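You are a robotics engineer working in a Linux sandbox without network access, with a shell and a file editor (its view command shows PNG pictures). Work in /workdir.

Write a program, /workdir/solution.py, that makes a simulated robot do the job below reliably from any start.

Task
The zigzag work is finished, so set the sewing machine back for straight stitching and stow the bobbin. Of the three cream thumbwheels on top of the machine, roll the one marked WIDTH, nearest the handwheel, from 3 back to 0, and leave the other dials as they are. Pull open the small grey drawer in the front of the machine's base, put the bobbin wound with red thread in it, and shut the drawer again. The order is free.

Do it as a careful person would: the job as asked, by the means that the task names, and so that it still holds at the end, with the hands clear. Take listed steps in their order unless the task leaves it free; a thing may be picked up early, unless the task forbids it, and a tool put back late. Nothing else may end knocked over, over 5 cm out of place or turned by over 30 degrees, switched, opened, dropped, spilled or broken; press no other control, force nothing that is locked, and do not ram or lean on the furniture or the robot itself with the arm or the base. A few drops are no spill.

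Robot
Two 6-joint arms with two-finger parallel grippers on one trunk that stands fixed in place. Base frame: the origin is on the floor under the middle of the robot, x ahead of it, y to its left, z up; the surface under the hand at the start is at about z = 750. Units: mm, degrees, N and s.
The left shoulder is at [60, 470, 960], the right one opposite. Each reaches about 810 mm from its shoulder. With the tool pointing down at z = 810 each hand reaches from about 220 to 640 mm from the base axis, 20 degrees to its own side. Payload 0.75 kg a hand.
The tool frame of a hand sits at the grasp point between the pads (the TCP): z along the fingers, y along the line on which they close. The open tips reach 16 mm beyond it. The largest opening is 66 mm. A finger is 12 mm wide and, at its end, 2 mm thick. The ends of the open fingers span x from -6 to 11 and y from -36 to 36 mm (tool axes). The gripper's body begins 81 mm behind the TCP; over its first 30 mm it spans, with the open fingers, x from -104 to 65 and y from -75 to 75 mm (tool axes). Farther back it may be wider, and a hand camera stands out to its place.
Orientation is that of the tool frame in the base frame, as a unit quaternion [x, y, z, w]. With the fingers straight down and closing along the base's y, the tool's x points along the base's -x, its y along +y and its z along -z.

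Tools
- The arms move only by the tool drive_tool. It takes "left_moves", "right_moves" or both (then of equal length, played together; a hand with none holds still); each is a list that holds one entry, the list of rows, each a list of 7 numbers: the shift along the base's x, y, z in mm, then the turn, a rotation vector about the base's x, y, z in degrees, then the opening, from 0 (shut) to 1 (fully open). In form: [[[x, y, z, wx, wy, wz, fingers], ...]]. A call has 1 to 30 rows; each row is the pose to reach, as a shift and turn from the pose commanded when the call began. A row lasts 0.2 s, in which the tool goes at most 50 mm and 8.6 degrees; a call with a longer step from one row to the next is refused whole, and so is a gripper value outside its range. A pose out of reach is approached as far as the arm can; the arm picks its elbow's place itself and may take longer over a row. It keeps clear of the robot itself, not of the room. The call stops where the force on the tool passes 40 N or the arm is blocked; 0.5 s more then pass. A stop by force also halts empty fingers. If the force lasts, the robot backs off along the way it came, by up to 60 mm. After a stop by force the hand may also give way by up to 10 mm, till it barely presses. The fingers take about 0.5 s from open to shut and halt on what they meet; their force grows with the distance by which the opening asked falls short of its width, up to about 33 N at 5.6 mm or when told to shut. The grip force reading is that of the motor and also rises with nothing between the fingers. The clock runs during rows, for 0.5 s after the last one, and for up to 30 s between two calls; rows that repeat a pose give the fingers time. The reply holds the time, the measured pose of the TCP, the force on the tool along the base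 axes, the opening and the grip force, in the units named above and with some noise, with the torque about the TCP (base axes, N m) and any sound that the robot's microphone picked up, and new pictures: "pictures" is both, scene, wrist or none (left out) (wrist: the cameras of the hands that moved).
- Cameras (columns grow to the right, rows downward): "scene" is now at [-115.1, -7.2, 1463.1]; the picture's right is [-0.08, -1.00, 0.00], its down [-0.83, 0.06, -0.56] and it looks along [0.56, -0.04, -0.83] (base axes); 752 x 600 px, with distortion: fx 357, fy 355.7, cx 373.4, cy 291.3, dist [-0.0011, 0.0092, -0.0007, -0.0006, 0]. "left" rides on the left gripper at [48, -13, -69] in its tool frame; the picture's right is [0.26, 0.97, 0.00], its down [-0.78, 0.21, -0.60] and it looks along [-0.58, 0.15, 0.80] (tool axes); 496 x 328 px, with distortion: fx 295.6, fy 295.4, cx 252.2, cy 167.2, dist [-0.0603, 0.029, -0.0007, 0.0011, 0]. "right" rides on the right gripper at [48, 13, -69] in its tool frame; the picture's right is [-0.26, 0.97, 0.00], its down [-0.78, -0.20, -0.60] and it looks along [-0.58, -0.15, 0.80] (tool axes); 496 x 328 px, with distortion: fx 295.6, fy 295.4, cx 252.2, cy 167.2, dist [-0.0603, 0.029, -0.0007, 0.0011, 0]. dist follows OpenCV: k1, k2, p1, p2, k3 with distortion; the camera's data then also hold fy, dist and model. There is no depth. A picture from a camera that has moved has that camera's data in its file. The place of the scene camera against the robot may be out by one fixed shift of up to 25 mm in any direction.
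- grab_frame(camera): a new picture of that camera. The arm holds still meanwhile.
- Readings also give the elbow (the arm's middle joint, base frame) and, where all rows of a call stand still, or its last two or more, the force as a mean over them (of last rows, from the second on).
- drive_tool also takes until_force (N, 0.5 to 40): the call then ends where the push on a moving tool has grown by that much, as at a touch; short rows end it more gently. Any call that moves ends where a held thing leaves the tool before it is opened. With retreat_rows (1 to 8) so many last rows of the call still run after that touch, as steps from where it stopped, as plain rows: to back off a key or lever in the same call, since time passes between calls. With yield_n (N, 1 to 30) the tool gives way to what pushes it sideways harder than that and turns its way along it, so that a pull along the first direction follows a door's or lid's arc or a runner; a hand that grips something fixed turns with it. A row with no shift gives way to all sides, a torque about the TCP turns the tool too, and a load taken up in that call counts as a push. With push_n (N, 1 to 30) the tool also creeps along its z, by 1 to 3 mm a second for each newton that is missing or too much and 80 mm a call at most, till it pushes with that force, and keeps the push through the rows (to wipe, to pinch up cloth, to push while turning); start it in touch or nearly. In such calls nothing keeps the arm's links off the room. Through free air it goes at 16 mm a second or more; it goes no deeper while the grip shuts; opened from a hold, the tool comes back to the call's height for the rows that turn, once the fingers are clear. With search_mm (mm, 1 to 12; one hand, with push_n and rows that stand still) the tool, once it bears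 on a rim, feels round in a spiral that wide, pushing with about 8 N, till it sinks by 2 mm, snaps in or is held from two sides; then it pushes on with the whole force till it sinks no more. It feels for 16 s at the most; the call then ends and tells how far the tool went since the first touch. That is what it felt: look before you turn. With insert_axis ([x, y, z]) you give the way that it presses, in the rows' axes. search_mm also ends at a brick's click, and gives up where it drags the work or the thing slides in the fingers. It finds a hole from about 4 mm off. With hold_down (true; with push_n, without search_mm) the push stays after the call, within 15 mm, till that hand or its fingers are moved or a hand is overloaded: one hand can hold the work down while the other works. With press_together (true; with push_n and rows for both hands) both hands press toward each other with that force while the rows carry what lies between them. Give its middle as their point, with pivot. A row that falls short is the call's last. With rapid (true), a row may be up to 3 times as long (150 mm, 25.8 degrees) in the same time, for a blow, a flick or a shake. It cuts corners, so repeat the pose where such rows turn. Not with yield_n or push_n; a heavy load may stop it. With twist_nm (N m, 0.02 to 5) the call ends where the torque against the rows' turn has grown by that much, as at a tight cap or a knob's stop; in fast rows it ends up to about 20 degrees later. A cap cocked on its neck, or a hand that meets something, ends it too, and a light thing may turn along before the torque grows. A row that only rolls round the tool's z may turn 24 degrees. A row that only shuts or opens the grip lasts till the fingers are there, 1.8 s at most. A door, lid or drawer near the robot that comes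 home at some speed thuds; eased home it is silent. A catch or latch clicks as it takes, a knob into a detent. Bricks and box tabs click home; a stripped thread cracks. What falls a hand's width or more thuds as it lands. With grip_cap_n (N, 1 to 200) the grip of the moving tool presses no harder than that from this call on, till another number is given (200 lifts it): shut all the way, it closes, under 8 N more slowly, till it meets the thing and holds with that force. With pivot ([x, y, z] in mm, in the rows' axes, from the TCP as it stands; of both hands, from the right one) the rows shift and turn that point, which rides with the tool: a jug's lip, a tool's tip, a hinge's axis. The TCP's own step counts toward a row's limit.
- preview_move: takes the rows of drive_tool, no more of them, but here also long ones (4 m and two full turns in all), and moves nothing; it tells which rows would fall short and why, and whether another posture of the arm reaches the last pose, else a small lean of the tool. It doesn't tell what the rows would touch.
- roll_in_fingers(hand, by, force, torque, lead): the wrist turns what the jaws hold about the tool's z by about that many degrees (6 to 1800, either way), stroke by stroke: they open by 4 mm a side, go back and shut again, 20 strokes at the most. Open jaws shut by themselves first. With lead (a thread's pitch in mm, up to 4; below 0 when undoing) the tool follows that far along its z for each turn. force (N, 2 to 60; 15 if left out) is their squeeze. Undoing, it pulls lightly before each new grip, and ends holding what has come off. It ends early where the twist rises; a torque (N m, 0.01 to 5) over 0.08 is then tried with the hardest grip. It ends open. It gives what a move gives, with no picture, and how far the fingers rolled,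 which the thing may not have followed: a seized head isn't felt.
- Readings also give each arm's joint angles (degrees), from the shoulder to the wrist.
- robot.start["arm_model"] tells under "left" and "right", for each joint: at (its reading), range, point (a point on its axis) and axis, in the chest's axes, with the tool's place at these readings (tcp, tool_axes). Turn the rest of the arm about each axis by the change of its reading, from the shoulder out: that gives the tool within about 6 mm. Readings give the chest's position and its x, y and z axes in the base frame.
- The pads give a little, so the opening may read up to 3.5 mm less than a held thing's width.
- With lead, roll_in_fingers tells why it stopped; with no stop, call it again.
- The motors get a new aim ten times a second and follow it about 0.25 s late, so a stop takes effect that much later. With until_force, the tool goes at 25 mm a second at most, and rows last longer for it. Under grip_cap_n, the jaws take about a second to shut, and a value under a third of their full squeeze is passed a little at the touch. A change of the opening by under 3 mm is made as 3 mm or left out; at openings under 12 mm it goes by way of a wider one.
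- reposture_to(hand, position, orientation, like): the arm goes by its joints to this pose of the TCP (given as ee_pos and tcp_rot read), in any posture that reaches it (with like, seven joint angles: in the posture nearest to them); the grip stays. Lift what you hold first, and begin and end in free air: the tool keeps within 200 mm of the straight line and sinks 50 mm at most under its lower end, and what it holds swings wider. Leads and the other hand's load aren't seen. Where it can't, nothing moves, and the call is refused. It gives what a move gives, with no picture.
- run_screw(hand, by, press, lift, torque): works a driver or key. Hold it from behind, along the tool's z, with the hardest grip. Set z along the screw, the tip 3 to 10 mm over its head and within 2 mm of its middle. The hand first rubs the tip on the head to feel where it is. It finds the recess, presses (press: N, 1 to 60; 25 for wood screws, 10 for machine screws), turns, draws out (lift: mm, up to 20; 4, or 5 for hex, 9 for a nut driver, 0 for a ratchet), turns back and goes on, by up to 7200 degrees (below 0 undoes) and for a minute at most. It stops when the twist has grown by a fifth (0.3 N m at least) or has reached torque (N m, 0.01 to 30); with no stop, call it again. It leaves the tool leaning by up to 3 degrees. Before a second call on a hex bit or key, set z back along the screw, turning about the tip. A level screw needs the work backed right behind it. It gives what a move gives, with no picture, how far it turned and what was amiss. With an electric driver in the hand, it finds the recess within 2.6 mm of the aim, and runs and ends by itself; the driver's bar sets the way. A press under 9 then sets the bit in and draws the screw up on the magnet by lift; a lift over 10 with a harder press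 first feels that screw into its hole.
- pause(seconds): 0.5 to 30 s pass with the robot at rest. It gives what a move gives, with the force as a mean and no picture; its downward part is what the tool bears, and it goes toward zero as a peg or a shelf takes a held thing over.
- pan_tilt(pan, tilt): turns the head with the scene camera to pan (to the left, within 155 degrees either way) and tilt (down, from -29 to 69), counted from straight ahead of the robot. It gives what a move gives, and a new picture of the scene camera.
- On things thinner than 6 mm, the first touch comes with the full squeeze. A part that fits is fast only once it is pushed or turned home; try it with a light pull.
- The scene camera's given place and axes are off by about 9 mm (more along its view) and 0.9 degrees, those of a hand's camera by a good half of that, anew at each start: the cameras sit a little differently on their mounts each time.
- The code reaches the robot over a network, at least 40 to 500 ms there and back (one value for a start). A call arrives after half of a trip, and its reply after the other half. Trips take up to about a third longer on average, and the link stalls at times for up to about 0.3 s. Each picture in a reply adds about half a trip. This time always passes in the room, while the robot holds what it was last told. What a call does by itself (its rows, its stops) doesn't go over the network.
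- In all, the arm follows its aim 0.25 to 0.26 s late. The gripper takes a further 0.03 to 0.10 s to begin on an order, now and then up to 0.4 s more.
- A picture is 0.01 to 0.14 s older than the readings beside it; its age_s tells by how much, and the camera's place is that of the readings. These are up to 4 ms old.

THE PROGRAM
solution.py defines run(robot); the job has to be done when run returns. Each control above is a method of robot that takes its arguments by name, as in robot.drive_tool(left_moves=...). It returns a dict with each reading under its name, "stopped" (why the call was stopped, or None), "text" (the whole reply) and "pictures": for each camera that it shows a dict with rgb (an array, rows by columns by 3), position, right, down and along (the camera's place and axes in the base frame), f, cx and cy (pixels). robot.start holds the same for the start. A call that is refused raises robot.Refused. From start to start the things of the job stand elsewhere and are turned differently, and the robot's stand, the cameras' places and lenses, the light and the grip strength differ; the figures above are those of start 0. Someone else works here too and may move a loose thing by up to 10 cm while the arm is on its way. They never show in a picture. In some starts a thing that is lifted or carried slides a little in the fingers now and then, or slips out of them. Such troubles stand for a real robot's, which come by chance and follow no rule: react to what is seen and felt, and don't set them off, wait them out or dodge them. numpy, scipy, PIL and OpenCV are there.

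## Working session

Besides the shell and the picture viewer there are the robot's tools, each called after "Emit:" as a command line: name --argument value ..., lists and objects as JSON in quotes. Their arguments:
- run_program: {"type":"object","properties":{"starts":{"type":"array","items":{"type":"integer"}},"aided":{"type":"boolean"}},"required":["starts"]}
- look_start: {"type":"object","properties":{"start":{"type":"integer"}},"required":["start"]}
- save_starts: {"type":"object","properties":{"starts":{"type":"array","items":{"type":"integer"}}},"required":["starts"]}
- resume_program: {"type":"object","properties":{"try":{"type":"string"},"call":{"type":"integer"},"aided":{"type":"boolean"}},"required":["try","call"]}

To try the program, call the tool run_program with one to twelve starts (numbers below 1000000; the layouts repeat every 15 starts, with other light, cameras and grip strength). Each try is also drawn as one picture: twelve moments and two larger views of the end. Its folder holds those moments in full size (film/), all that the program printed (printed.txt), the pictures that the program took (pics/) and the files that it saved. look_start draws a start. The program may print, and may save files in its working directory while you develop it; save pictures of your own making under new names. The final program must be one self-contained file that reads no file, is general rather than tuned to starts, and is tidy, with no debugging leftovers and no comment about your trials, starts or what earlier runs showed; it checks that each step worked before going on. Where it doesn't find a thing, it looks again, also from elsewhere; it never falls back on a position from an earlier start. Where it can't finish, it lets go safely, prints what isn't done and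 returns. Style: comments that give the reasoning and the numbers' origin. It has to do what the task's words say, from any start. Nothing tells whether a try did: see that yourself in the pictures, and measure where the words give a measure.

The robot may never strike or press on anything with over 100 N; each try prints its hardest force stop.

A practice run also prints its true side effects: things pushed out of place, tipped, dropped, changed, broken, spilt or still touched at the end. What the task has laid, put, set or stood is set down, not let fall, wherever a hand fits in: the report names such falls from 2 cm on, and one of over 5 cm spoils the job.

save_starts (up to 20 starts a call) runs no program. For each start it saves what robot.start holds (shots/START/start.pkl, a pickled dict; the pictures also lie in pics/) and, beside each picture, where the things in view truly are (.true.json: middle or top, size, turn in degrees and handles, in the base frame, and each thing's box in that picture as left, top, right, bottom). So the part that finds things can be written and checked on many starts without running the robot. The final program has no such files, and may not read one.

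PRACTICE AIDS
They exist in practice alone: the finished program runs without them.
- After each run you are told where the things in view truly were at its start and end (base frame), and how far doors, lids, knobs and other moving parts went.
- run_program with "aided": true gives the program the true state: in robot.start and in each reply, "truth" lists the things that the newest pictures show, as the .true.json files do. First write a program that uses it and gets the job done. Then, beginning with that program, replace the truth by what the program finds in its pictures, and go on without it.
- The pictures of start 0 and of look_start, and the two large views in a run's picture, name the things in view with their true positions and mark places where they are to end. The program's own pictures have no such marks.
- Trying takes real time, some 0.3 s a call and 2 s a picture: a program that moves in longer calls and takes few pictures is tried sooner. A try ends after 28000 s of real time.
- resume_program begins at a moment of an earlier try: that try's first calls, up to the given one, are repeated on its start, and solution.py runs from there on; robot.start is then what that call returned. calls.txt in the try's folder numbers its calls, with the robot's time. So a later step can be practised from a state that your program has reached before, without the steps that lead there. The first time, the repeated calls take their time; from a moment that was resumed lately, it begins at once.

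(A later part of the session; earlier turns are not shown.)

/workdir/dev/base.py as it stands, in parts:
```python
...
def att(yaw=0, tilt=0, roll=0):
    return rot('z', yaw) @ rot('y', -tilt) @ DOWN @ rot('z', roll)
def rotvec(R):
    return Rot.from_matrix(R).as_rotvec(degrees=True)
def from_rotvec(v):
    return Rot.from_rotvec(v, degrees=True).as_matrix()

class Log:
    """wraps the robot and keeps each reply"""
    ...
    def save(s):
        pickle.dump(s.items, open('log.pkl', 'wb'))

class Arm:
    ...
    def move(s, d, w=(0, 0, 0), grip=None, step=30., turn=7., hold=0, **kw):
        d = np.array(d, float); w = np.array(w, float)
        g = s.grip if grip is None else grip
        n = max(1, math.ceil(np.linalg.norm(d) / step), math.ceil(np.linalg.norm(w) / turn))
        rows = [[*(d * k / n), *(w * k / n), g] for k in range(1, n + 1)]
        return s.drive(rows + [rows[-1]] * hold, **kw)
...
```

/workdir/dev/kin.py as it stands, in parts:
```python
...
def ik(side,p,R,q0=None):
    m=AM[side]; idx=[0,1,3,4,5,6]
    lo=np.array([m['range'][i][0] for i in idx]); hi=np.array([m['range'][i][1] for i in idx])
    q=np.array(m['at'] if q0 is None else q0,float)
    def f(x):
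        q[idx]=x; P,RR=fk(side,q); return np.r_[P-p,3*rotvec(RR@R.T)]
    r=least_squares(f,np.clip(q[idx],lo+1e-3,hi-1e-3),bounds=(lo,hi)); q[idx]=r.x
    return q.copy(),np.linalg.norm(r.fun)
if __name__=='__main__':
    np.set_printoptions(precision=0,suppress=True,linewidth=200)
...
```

```bash
cd /workdir/runs/002_start0; ls . pics film; cut -c1-200 printed.txt | tail -n +2 | head -6; cat calls.txt | cut -c1-150; cd pics; python3 -c "
import cv2,glob,numpy as np
f=sorted(glob.glob('*_right.png'))[1:]
print(f)
ims=[cv2.imread(x) for x in f][:9]
while len(ims)%3: ims.append(ims[0]*0)
cv2.imwrite('/workdir/v/a.png',np.vstack([np.hstack(ims[i:i+3]) for i in range(0,len(ims),3)]))
f=sorted(glob.glob('*_left.png'))[1:]
print(f)
ims=[cv2.imread(x) for x in f][:9]
while len(ims)%3: ims.append(ims[0]*0)
cv2.imwrite('/workdir/v/b.png',np.vstack([np.hstack(ims[i:i+3]) for i in range(0,len(ims),3)]))
"
```

```text
.:
calls.txt
film
film.png
log.pkl
pics
printed.txt
solution.py

film:
00_0s.png
01_3s.png
02_3s.png
03_8s.png
04_14s.png
05_21s.png
06_21s.png
07_28s.png
08_30s.png
09_31s.png
10_31s.png
11_34s.png

pics:
000_left.json
000_left.png
000_right.json
000_right.png
000_scene.json
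000_scene.png
001_right.json
001_right.png
001_scene.json
001_scene.png
002_right.json
002_right.png
003_right.json
003_right.png
004_right.json
004_right.png
004_scene.json
004_scene.png
005_right.json
005_right.png
006_right.json
006_right.png
007_right.json
007_right.png
010_left.json
010_left.png
010_scene.json
010_scene.png
011_left.json
011_left.png
013_left.json
013_left.png
013_scene.json
013_scene.png
014_left.json
014_left.png
014_scene.json
014_scene.png
015_left.json
015_left.png
015_scene.json
015_scene.png
[ 310.  -93. 1149.] right t 3.4 p [ 309.3  -95.3 1147.3] F [ -4.3 -15.1  -9.6] open 65.9 ff 0.0 q [70.3, 9.3, 0.0, 68.3, -32.7, 89.8, 66.1] None
[ 360.  -93. 1104.] right t 5.1 p [ 358.3  -90.6 1107.9] F [-1.1  2.1  5.4] open 65.9 ff 0.1 q [64.3, 12.5, 0.0, 71.7, -32.1, 80.5, 65.9] None
[ 390.  -93. 1089.] right t 6.5 p [ 389.   -93.2 1089.1] F [0.4 2.8 5.8] open 65.9 ff 0.0 q [60.4, 14.5, 0.0, 72.3, -30.9, 76.0, 63.5] None
[ 390.  -93. 1089.] right t 8.5 p [ 390.1  -93.1 1083.8] F [-4.2 -5.8  0.8] open 0.0 ff 25.3 q [60.1, 15.2, 0.0, 72.0, -30.4, 76.3, 62.7] None
[ 384.  -93. 1101.] right t 10.2 p [ 384.1  -92.4 1100.7] F [-11.7 -16.  -11.1] open 0.0 ff 24.9 q [56.1, 21.4, 0.0, 55.1, -17.0, 92.0, 53.8] None
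[ 377.  -93. 1086.] right t 12.2 p [ 380.   -90.  1072.9] F [ 7.5 17.1  2.8] open 0.0 ff 25.2 q [65.9, 12.0, 0.0, 84.8, -47.7, 68.2, 77.6] None
1 3.4 s drive_tool
2 5.1 s drive_tool
3 6.5 s drive_tool
4 8.5 s drive_tool
5 10.2 s drive_tool
6 12.2 s drive_tool
7 14.2 s drive_tool
8 18.0 s drive_tool
9 20.8 s drive_tool
10 22.8 s drive_tool
11 25.2 s drive_tool
12 27.8 s drive_tool
13 29.6 s drive_tool
14 31.2 s drive_tool
15 33.4 s drive_tool
['001_right.png', '002_right.png', '003_right.png', '004_right.png', '005_right.png', '006_right.png', '007_right.png']
['010_left.png', '011_left.png', '013_left.png', '014_left.png', '015_left.png']
```

View /workdir/v/a.png

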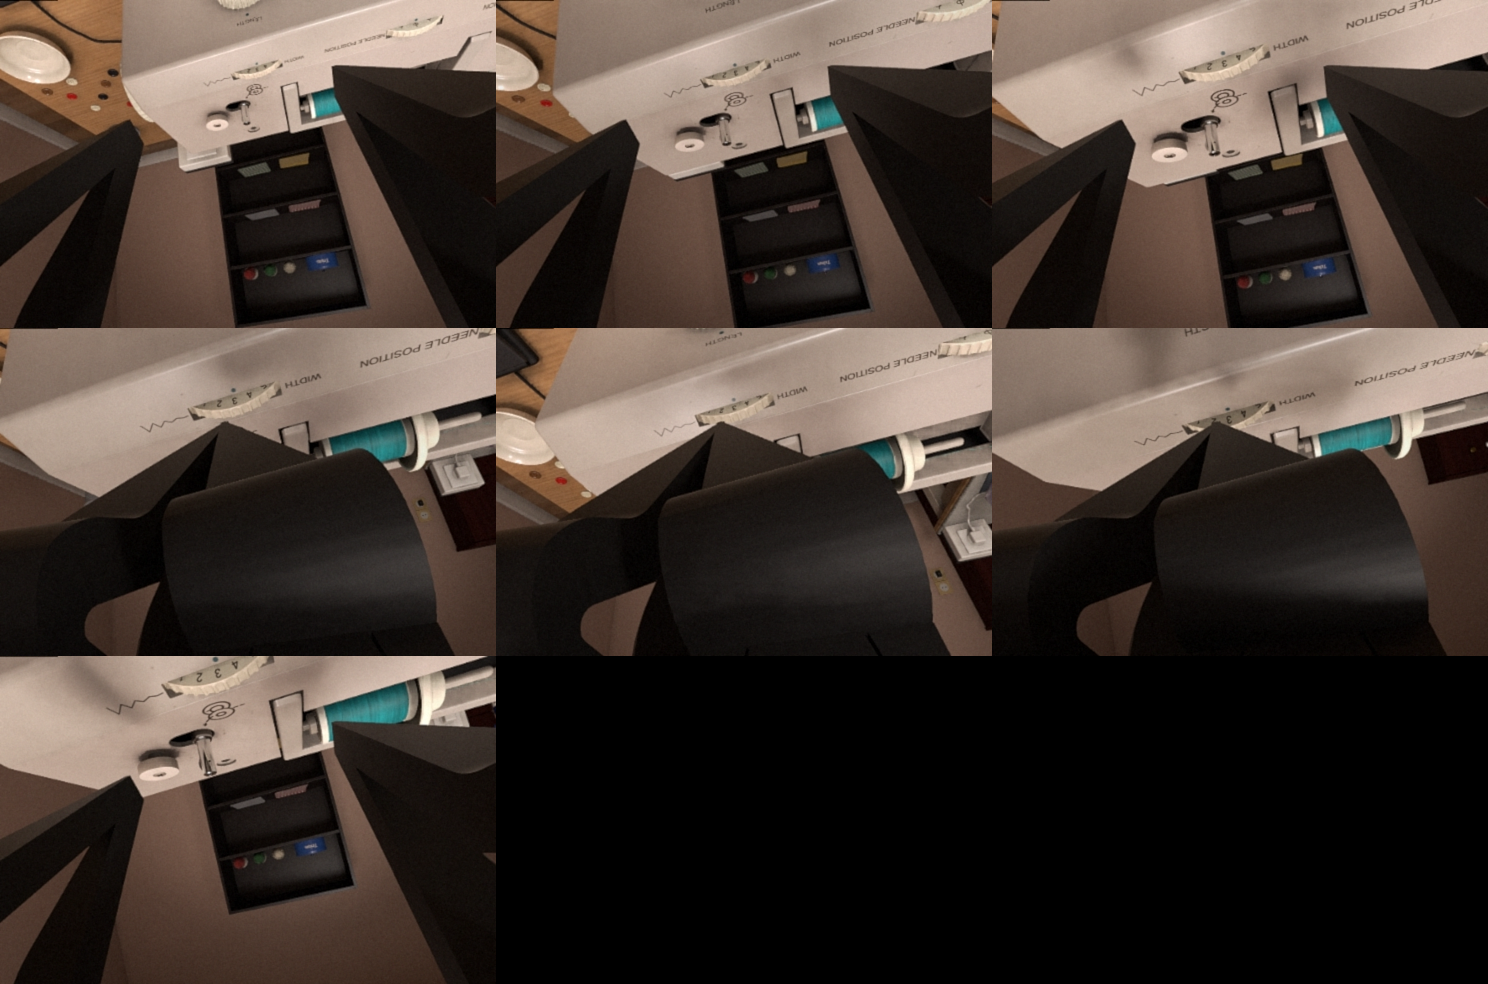

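View /workdir/v/b.png

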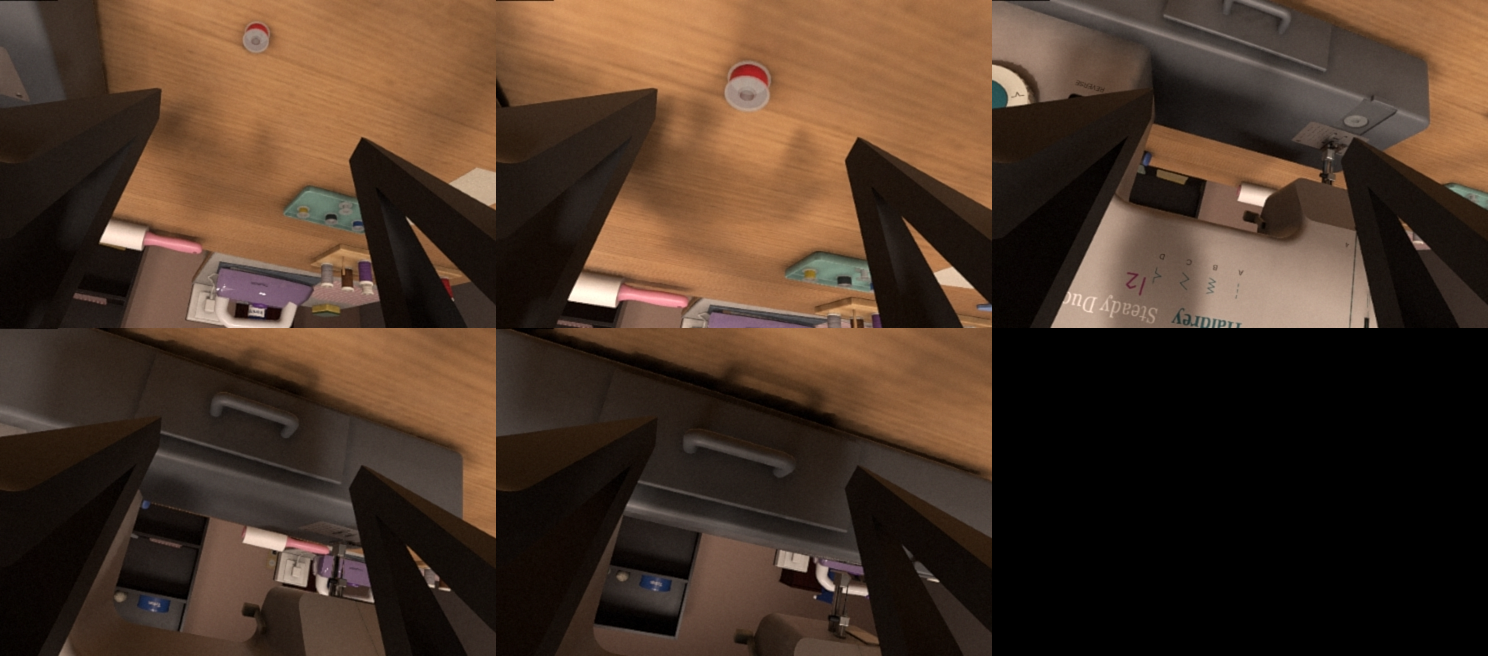

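```bash
cd /workdir/runs/002_start0/pics; python3 -c "
import cv2,glob,numpy as np
def c(f,x0,y0,w,h,k,rot=True):
    a=cv2.imread(f)[y0:y0+h,x0:x0+w]; a=cv2.resize(a,None,fx=k,fy=k,interpolation=cv2.INTER_CUBIC)
    return a[::-1,::-1] if rot else a
a=np.hstack([c('007_right.png',150,0,140,70,5),c('004_right.png',165,40,140,70,5)])
b=np.hstack([c('004_scene.png',330,0,350,260,2,0),c('015_scene.png',130,130,350,260,2,0)])
cv2.imwrite('/workdir/v/a.png',np.vstack([a,b]))
"; python3 - <<'EOF'
import pickle
L=pickle.load(open('/workdir/runs/002_start0/log.pkl','rb'))
seen=set()
for n,kw,r in L:
    for t in r.get('truth',[]) or []:
        k=(t['name'],tuple(t['centre']))
        if k not in seen:
            seen.add(k)
            if t['name'] in('bobbin','bobbin cover','sewing machine') or 'size' in t: print({a:b for a,b in t.items() if a!='box'})
print(L[4][2].keys()); print(L[4][2]['text'][-400:])
EOF
```

```text
{'name': 'bobbin', 'centre': [399.0, 322.0, 756.0], 'size': [20.0, 20.0, 12.0], 'yaw': 144.0, 'tilt': 0, 'foot_top_z': [750.0, 762.0]}
{'name': 'foot control', 'centre': [400.0, -400.0, 763.0], 'size': [88.0, 130.0, 26.0], 'yaw': -90.0, 'tilt': 0, 'foot_top_z': [750.0, 776.0]}
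{'name': 'felt pen', 'centre': [239.0, 650.0, 756.0], 'size': [11.0, 11.0, 122.0], 'yaw': -90.0, 'tilt': 90, 'foot_top_z': [749.0, 763.0]}
{'name': 'thread spool', 'centre': [478.0, -34.0, 1041.0], 'size': [26.0, 26.0, 48.0], 'yaw': -180.0, 'tilt': 90, 'foot_top_z': [1028.0, 1054.0]}
{'name': 'spool cap', 'centre': [478.0, -2.0, 1042.0], 'size': [43.0, 43.0, 13.0], 'yaw': -91.0, 'tilt': 90, 'foot_top_z': [1020.0, 1063.0]}
{'name': 'sewing machine', 'centre': [450.0, 0.0, 902.0], 'size': [394.0, 164.0, 305.0], 'yaw': -90.0, 'tilt': 0, 'foot_top_z': [750.0, 1055.0]}
{'name': 'bobbin cover', 'centre': [390.0, 141.0, 822.0], 'handles': [[366.0, 141.0, 820.0]], 'moves': 'slides', 'axis': [-1.0, 0.0, 0.0], 'now': 0.0, 'shut_open': [0.0, 32.0]}
{'name': 'bobbin', 'centre': [404.0, 141.0, 814.0], 'size': [20.0, 20.0, 12.0], 'yaw': -90.0, 'tilt': 0, 'foot_top_z': [808.0, 820.0]}
{'name': 'empty bobbin', 'centre': [609.0, 530.0, 760.0], 'size': [20.0, 20.0, 12.0], 'yaw': -90.0, 'tilt': 0, 'foot_top_z': [754.0, 766.0]}
{'name': 'bobbin', 'centre': [651.0, 482.0, 760.0], 'size': [20.0, 20.0, 12.0], 'yaw': -90.0, 'tilt': 0, 'foot_top_z': [754.0, 766.0]}
{'name': 'bobbin tray', 'centre': [630.0, 530.0, 756.0], 'size': [150.0, 90.0, 12.0], 'yaw': -90.0, 'tilt': 0, 'foot_top_z': [750.0, 762.0]}
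{'name': 'bobbin', 'centre': [651.0, 530.0, 760.0], 'size': [20.0, 20.0, 12.0], 'yaw': -90.0, 'tilt': 0, 'foot_top_z': [754.0, 766.0]}
dict_keys(['stopped', 'text', 't', 'left_ee_pos', 'left_tcp_rot', 'left_wrist_force', 'left_mean force', 'left_torque', 'left_opening', 'left_finger_force', 'left_joint angles', 'left_elbow', 'right_ee_pos', 'right_tcp_rot', 'right_wrist_force', 'right_mean force', 'right_torque', 'right_opening', 'right_finger_force', 'right_joint angles', 'right_elbow', "right joints allow a turn about the tool's z of", 'chest position', 'chest axes', 'head pan, tilt', 'truth', 'pictures'])
force: [-5.6, -8.55, -2.92]
right_torque: [-0.14, 0.11, -0.11]
right_opening: 0.0
right_finger_force: 25.3
right_joint angles: [60.1, 15.2, 0.0, 72.0, -30.4, 76.3, 62.7]
right_elbow: [128.0, -352.0, 1234.1]
right joints allow a turn about the tool's z of: [110.0, -230.0]
chest position: [-0.1, -0.1, 959.9]
chest axes: [[1.0, 0.0, 0.0], [0.0, 1.0, 0.0], [0.0, 0.0, 1.0]]
head pan, tilt: [-4.5, 56.0]
```

View /workdir/v/a.png

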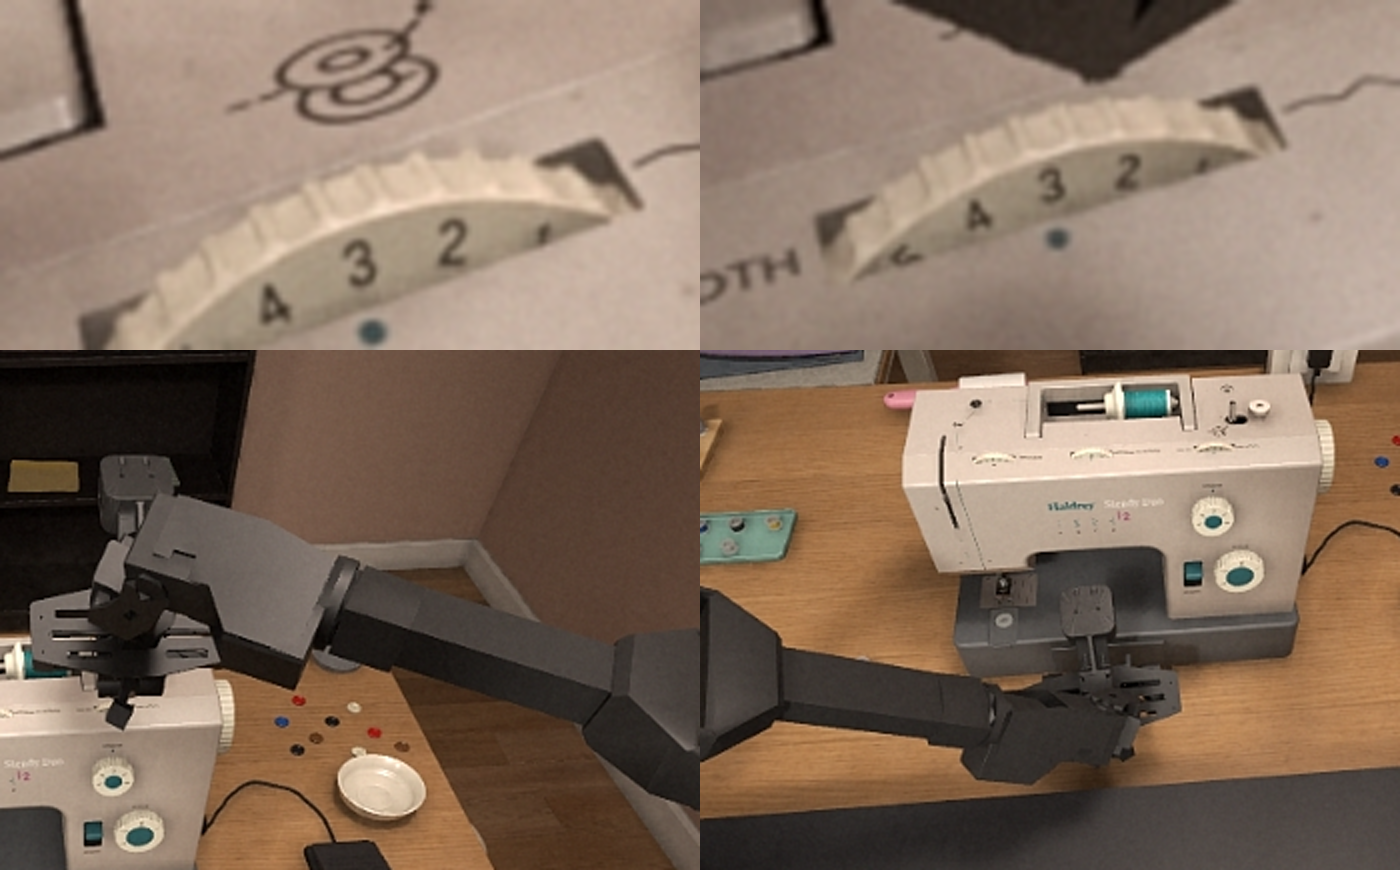

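View /workdir/runs/002_start0/film.png

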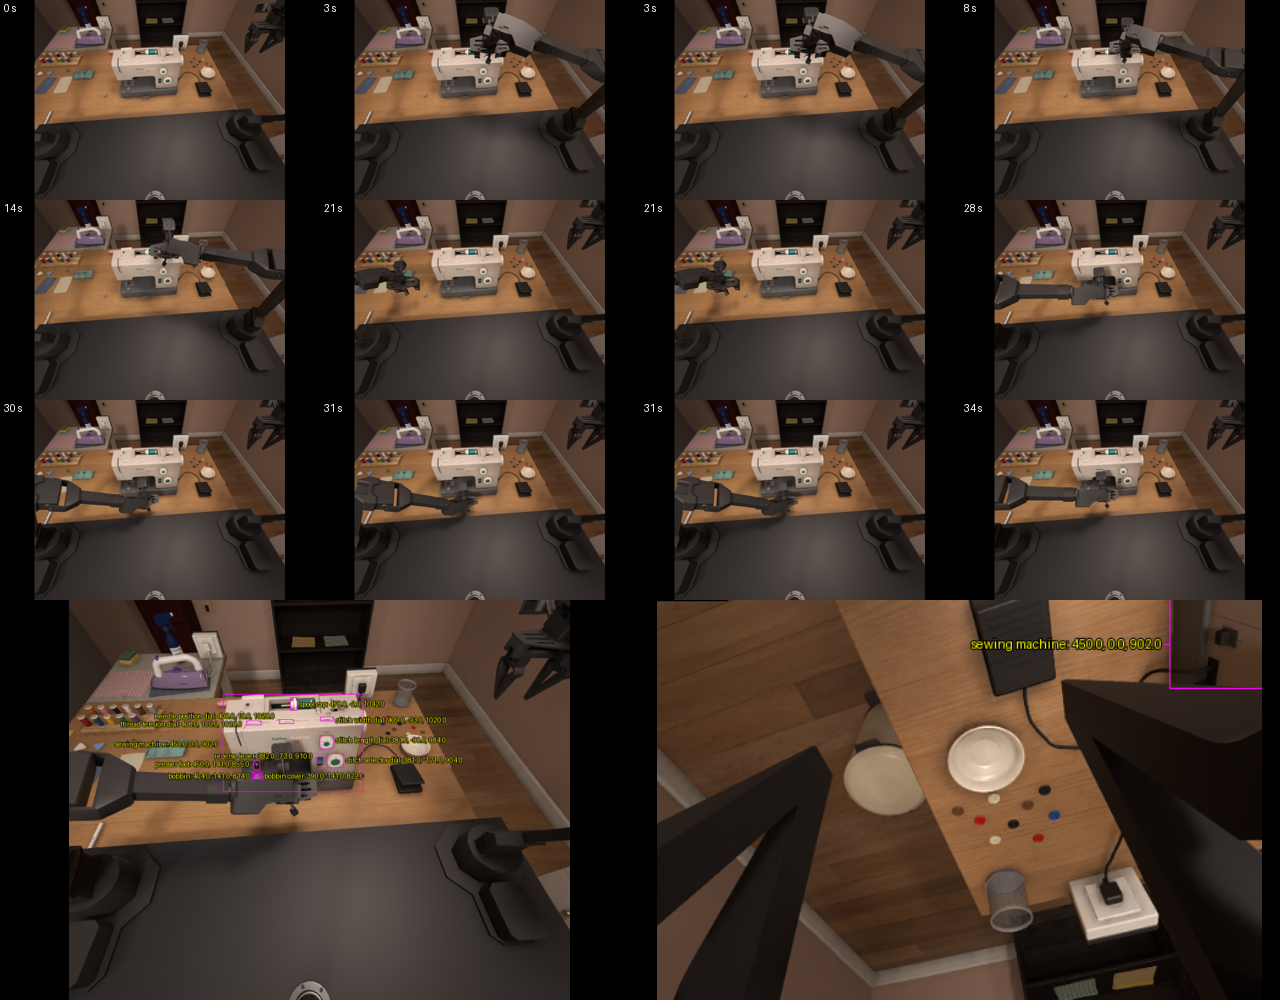

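```bash
cd /workdir/dev && cat >> base.py <<'EOF'

class CArm(Arm):
    """tracks the commanded pose"""
    def __init__(s, robot, side):
        super().__init__(robot, side); s.cp, s.cR = s.p.copy(), s.R.copy()
    def drive(s, rows, **kw):
        r = super().drive(rows, **kw)
        s.cp = s.cp + rows[-1][:3]; s.cR = from_rotvec(rows[-1][3:6]) @ s.cR
        return r
    def goto(s, p, R, **kw):
        return s.move(np.array(p) - s.cp, rotvec(R @ s.cR.T), **kw)
    def show(s, tag=''):
        r = s.r
        print(tag, s.side[0], 't', r['t'], 'cmd', s.cp.round(1), 'err', (s.p - s.cp).round(1), rotvec(s.R @ s.cR.T).round(1), 'F', s.F, 'op', r[s.side + '_opening'], r['stopped'] or '')
EOF
cat > e2.py <<'EOF'
def run(robot):
    robot = Log(robot)
    np.set_printoptions(suppress=True, linewidth=200)
    try:
        L, Rr = CArm(robot, 'left'), CArm(robot, 'right')
        def go(a, p, yaw, tilt, roll=0, pic='wrist'):
            R = att(yaw, tilt, roll)
            kw = dict(pictures=pic) if pic else {}
            a.goto(p, R, grip=1, **kw); a.show(str((yaw, tilt, roll)))
        for p, y, t, r in RIGHT: go(Rr, p, y, t, r)
        go(Rr, [300, -470, 1160], 0, 0, pic=None)
        for p, y, t, r in LEFT: go(L, p, y, t, r)
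    finally:
        robot.save()
RIGHT = [([280, -330, 1120], 40, 10, 0), ([280, -250, 1050], 30, 25, 0), ([270, -200, 980], 20, 30, 0), ([280, -150, 920], 15, 30, 0),
         ([290, -100, 900], 0, 30, 0), ([290, -100, 960], 0, 35, 0), ([290, -100, 1020], 0, 30, 0), ([300, -100, 1080], 0, 15, 0), ([310, -100, 1140], 0, 5, 0),
         ([360, -100, 1150], 0, 0, 0), ([370, -100, 1100], 0, 10, 0), ([370, -150, 1090], 20, 15, 0), ([375, -95, 1075], 0, 25, 0), ([370, -40, 1085], -10, 25, 0),
         ([330, -20, 1100], 0, 20, 0), ([280, -20, 1120], 0, 15, 0), ([250, -100, 1150], 0, 0, 0), ([250, -200, 1150], 20, 0, 0)]
LEFT = [([280, 330, 1120], -40, 10, 0), ([280, 280, 1020], -35, 20, 0), ([280, 250, 920], -35, 20, 0), ([290, 200, 870], -25, 25, 0),
        ([290, 120, 860], -10, 28, 0), ([295, 25, 860], 0, 28, 0), ([310, 25, 830], 0, 32, 0), ([290, -30, 870], 10, 28, 0), ([270, 25, 910], 0, 20, 0),
        ([260, 25, 970], 0, 20, 0), ([270, 100, 1020], 0, 20, 0), ([280, 100, 1100], 0, 15, 0), ([350, 100, 1120], 0, 10, 0), ([250, 100, 1120], 0, 0, 0),
        ([250, 200, 1050], 0, 0, 90), ([260, 200, 980], 0, 15, 180), ([290, 25, 900], 0, 30, 180), ([320, 25, 850], 0, 30, 180), ([335, 25, 825], 0, 30, 180), ([280, 25, 900], 0, 20, 180)]
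EOF
cat base.py e2.py > ../solution.py; python3 - <<'EOF'
from kin import *
exec(open('e2.py').read())
np.set_printoptions(precision=0,suppress=True,linewidth=200)
for side,l in(('right',RIGHT),('left',LEFT)):
    q=None
    for p,y,t,r in l:
        q,e=ik(side,np.array(p),att(y,t,r),q)
        if e>0.1 or r: print(side,p,y,t,r,q,e)
EOF
```

```text
right [360, -100, 1150] 0 0 0 [ 51.  37.   0.  15.   0. 126.  51.] 7.411509147647315
left [250, 200, 1050] 0 0 90 [ 55.  -5.   0.  98.  -0.  87. -35.] 3.578694956970241e-12
left [260, 200, 980] 0 15 180 [  61.   -7.    0.  115.  -14.   65. -114.] 2.0876543729579586e-13
left [290, 25, 900] 0 30 180 [ 74.  27.   0.  87. -33.  61. -91.] 1.7323822722570538e-12
left [320, 25, 850] 0 30 180 [ 70.  34.   0.  87. -36.  54. -90.] 6.49458859127891e-13
left [335, 25, 825] 0 30 180 [ 69.  37.   0.  86. -37.  51. -89.] 5.629983713675771e-13
left [280, 25, 900] 0 20 180 [  71.   28.    0.   84.  -21.   63. -100.] 2.3710255163273985e-13
```

```bash
cd /workdir/dev && sed -i 's/\[360, -100, 1150\], 0, 0, 0/[345, -110, 1130], 0, 3, 0/' e2.py && cat base.py e2.py > ../solution.py
```

```text
(no output)
```

Emit:
run_program --starts '[0]'

```text
start 0: the program ran to its end; ended at 70 s after 39 calls; force stops 0; side effects: none; picture: runs/003_start0/film.png
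truly, at the start (base frame, mm): stitch width dial middle [409.0, -93.0, 1020.0], turned to 43.8 degrees (shut 0.0, open 88.0); accessory drawer middle [416.0, 25.0, 778.0], slid to 0.0 (shut 0.0, open 95.0); bobbin middle [399.0, 322.0, 756.0], turned 144.0 degrees; handwheel middle [454.0, -203.0, 987.0], turned to -0.0 degrees (shut 0.0, open 360.0); sewing pedal middle [399.0, -400.0, 787.0], turned to -0.0 degrees (shut 0.0, open 12.0); winder spindle middle [444.0, -112.0, 1054.0], turned to 0.0 degrees (shut 0.0, open 360.0); thread tension dial middle [408.0, 105.0, 1020.0], turned to 41.1 degrees (shut 0.0, open 110.0); foot control middle [400.0, -400.0, 763.0], turned -90.0 degrees; stitch length dial middle [381.0, -90.0, 984.0], turned to 100.0 degrees (shut 0.0, open 200.0); power switch middle [435.0, -196.0, 855.0], slid to -0.0 (shut 0.0, open 9.0); stitch selector dial middle [381.0, -121.0, 904.0], turned to 60.0 degrees (shut 0.0, open 180.0); felt pen middle [239.0, 650.0, 756.0], turned -90.0 degrees
truly, at the end (base frame, mm): stitch width dial middle [409.0, -93.0, 1020.0], turned to 43.8 degrees (shut 0.0, open 88.0); accessory drawer middle [416.0, 25.0, 778.0], slid to 0.0 (shut 0.0, open 95.0); bobbin middle [399.0, 322.0, 756.0], turned 144.0 degrees; reverse lever middle [382.0, -73.0, 910.0], slid to -0.0 (shut 0.0, open 20.0); sewing machine middle [450.0, 0.0, 902.0], turned -90.0 degrees; stitch selector dial middle [381.0, -121.0, 904.0], turned to 60.0 degrees (shut 0.0, open 180.0); stitch length dial middle [381.0, -90.0, 984.0], turned to 100.0 degrees (shut 0.0, open 200.0); needle position dial middle [408.0, 18.0, 1020.0], turned to 24.0 degrees (shut 0.0, open 48.0); thread tension dial middle [408.0, 105.0, 1020.0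], turned to 41.1 degrees (shut 0.0, open 110.0); spool cap middle [478.0, -2.0, 1042.0], turned -91.0 degrees; spool pin middle [478.0, -23.0, 1042.0], turned to -0.0 degrees (shut 0.0, open 80.0); thread spool middle [478.0, -34.0, 1041.0], turned -180.0 degrees; carrying handle middle [491.0, 8.0, 1040.0], turned to -0.0 degrees (shut 0.0, open 90.0); power switch middle [435.0, -196.0, 855.0], slid to -0.0 (shut 0.0, open 9.0); winder spindle middle [444.0, -112.0, 1054.0], turned to 0.0 degrees (shut 0.0, open 360.0); handwheel middle [454.0, -203.0, 987.0], turned to -0.0 degrees (shut 0.0, open 360.0)
truly, parts that move: stitch width dial turns from 0 (shut) to 88 (open) degrees: 43.8 at the start, 43.8 to 43.8 on the way, 43.8 at the end; accessory drawer slides from 0 (shut) to 95 (open) mm: 0 at the start, 0 to 0 on the way, 0 at the end; handwheel turns from 0 (shut) to 360 (open) degrees: -0 at the start, -0 to -0 on the way, -0 at the end; sewing pedal turns from 0 (shut) to 12 (open) degrees: -0 at the start, -0 to -0 on the way, -0 at the end; winder spindle turns from 0 (shut) to 360 (open) degrees: 0 at the start, 0 to 0 on the way, 0 at the end; thread tension dial turns from 0 (shut) to 110 (open) degrees: 41.1 at the start, 41.1 to 41.1 on the way, 41.1 at the end; stitch length dial turns from 0 (shut) to 200 (open) degrees: 100 at the start, 100 to 100 on the way, 100 at the end; power switch slides from 0 (shut) to 9 (open) mm: -0 at the start, -0 to -0 on the way, -0 at the end
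7.5 cmd [ 250. -100. 1150.] err [  1.7   8.4 -14.6] [-2.1  0.1  0. ] F [10.3 20.8 10.3] op 65.9 
(20, 0, 0) r t 29.3 cmd [ 250. -200. 1150.] err [ 2.1  4.6 -7. ] [-1.5  0.4 -0.2] F [ 7.3 11.6  9.7] op 65.9 
(0, 0, 0) r t 32.3 cmd [ 300. -470. 1160.] err [ 0.4  1.3 -3.5] [-0.   0.3  0.3] F [-1.5  0.4 -8.1] op 65.9 
(-40, 10, 0) l t 34.4 cmd [ 280.  330. 1120.] err [ 1.1  0.2 -0.2] [0.2 0.5 0.6] F [ 9.6 -5.3  9.8] op 65.9 
(-35, 20, 0) l t 36.2 cmd [ 280.  280. 1020.] err [-2.3  0.4  2. ] [0.2 0.2 0.2] F [ 4.5 -1.9  6.4] op 65.9 
(-35, 20, 0) l t 38.0 cmd [280. 250. 920.] err [-0.6  1.2  4.4] [-0.3 -0.3  0.2] F [ 2.  -1.2  7.3] op 65.9 
(-25, 25, 0) l t 39.5 cmd [290. 200. 870.] err [-4.   5.8 -0.6] [0.7 0.2 0.3] F [-5.4  9.5  1.7] op 65.9 
(-10, 28, 0) l t 41.1 cmd [290. 120. 860.] err [-4.6  4.6 -1.1] [ 0.5 -0.2 -0. ] F [-4.  13.1  0.7] op 65.9 
(0, 28, 0) l t 42.9 cmd [295.  25. 860.] err [-4.5  6.2 -5. ] [ 0.8 -0.2 -0. ] F [-4.2 15.9 -0.4] op 65.9 
(0, 32, 0) l t 44.3 cmd [310.  25. 830.] err [-4.2  1.4 -0.1] [ 0.4 -0.3  0.1] F [ 0.5 -4.1  4.8] op 65.9 
(10, 28, 0) l t 45.9 cmd [290. -30. 870.] err [-1.6  5.8 -6.2] [ 1.  -0.4 -0.1] F [-5.5 21.9 -0.4] op 65.9 
(0, 20, 0) l t 47.5 cmd [270.  25. 910.] err [ -2.8   2.2 -17.5] [ 2.4 -0.2  0.4] F [  4.4 -19.1  -1.2] op 65.9 
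(0, 20, 0) l t 49.1 cmd [260.  25. 970.] err [ -2.1   2.7 -22.8] [2.8 0.1 0.5] F [ 0.6  2.9 -8.6] op 65.9 
(0, 20, 0) l t 50.8 cmd [ 270.  100. 1020.] err [ -0.4  -4.6 -10.8] [ 1.5 -0.2  0.3] F [  6.4 -16.    1.2] op 65.9 
(0, 15, 0) l t 52.4 cmd [ 280.  100. 1100.] err [-1.3 -1.1 -2.8] [ 0.8 -0.5 -0.2] F [-8.1 15.1 -9.9] op 65.9 
(0, 10, 0) l t 54.0 cmd [ 350.  100. 1120.] err [-2.  -0.7 -3.8] [ 0.8 -0.3  0.2] F [-12.   18.2 -13.9] op 65.9 
(0, 0, 0) l t 56.0 cmd [ 250.  100. 1120.] err [  2.   -5.1 -11.1] [ 1.7 -0.2  0.2] F [  7.6 -14.    5.1] op 65.9 
(0, 0, 90) l t 59.6 cmd [ 250.  200. 1050.] err [ 0.2 -2.3 -5.8] [0.9 0.6 0.2] F [  7.  -13.2   5.5] op 65.9 
(0, 15, 180) l t 63.3 cmd [260. 200. 980.] err [-0.9  0.6 -5.7] [1.3 1.9 0.7] F [  7.9 -12.1   2.7] op 65.9 
(0, 30, 180) l t 65.7 cmd [290.  25. 900.] err [-2.9  5.  -3.8] [0.9 1.5 0.1] F [-4.8 16.5 -1. ] op 65.9 
(0, 30, 180) l t 67.1 cmd [320.  25. 850.] err [-5.3  4.1 -2.4] [1.5 1.5 0.2] F [-7.  14.4  2. ] op 65.9 
(0, 30, 180) l t 68.2 cmd [335.  25. 825.] err [-4.6  3.9 -2.7] [1.4 1.5 0.1] F [-6.8 15.   3.4] op 65.9 
(0, 20, 180) l t 70.1 cmd [280.  25. 900.] err [ -1.8   5.3 -22.4] [2.6 1.5 0.3] F [ 0.6  3.2 -7.3] op 65.9
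```

```bash
cd /workdir/dev && cat > mont.py <<'EOF'
import cv2,glob,sys,numpy as np,os
def mont(ims,out,cols=4,scale=0.75,labels=None):
    ims=[cv2.resize(i,None,fx=scale,fy=scale,interpolation=cv2.INTER_AREA if scale<1 else cv2.INTER_CUBIC) for i in ims]
    H=max(i.shape[0] for i in ims); W=max(i.shape[1] for i in ims)
    ims=[cv2.copyMakeBorder(i,0,H-i.shape[0],0,W-i.shape[1],cv2.BORDER_CONSTANT) for i in ims]
    if labels:
        for i,l in zip(ims,labels): cv2.putText(i,str(l),(3,i.shape[0]-6),0,0.45,(0,255,255),1)
    while len(ims)%cols: ims.append(ims[0]*0)
    cv2.imwrite(out,np.vstack([np.hstack(ims[i:i+cols]) for i in range(0,len(ims),cols)]))
if __name__=='__main__':
    out,cols,scale=sys.argv[1],int(sys.argv[2]),float(sys.argv[3]); f=sys.argv[4:]
    mont([cv2.imread(x) for x in f],out,cols,scale,[os.path.basename(x)[:-4] for x in f])
EOF
P=../runs/003_start0/pics; python3 mont.py ../v/a.png 4 0.75 $(ls $P/*_right.png | tail -n +2); python3 mont.py ../v/b.png 4 0.75 $(ls $P/*_left.png | tail -n +2)
```

```text
(no output)
```

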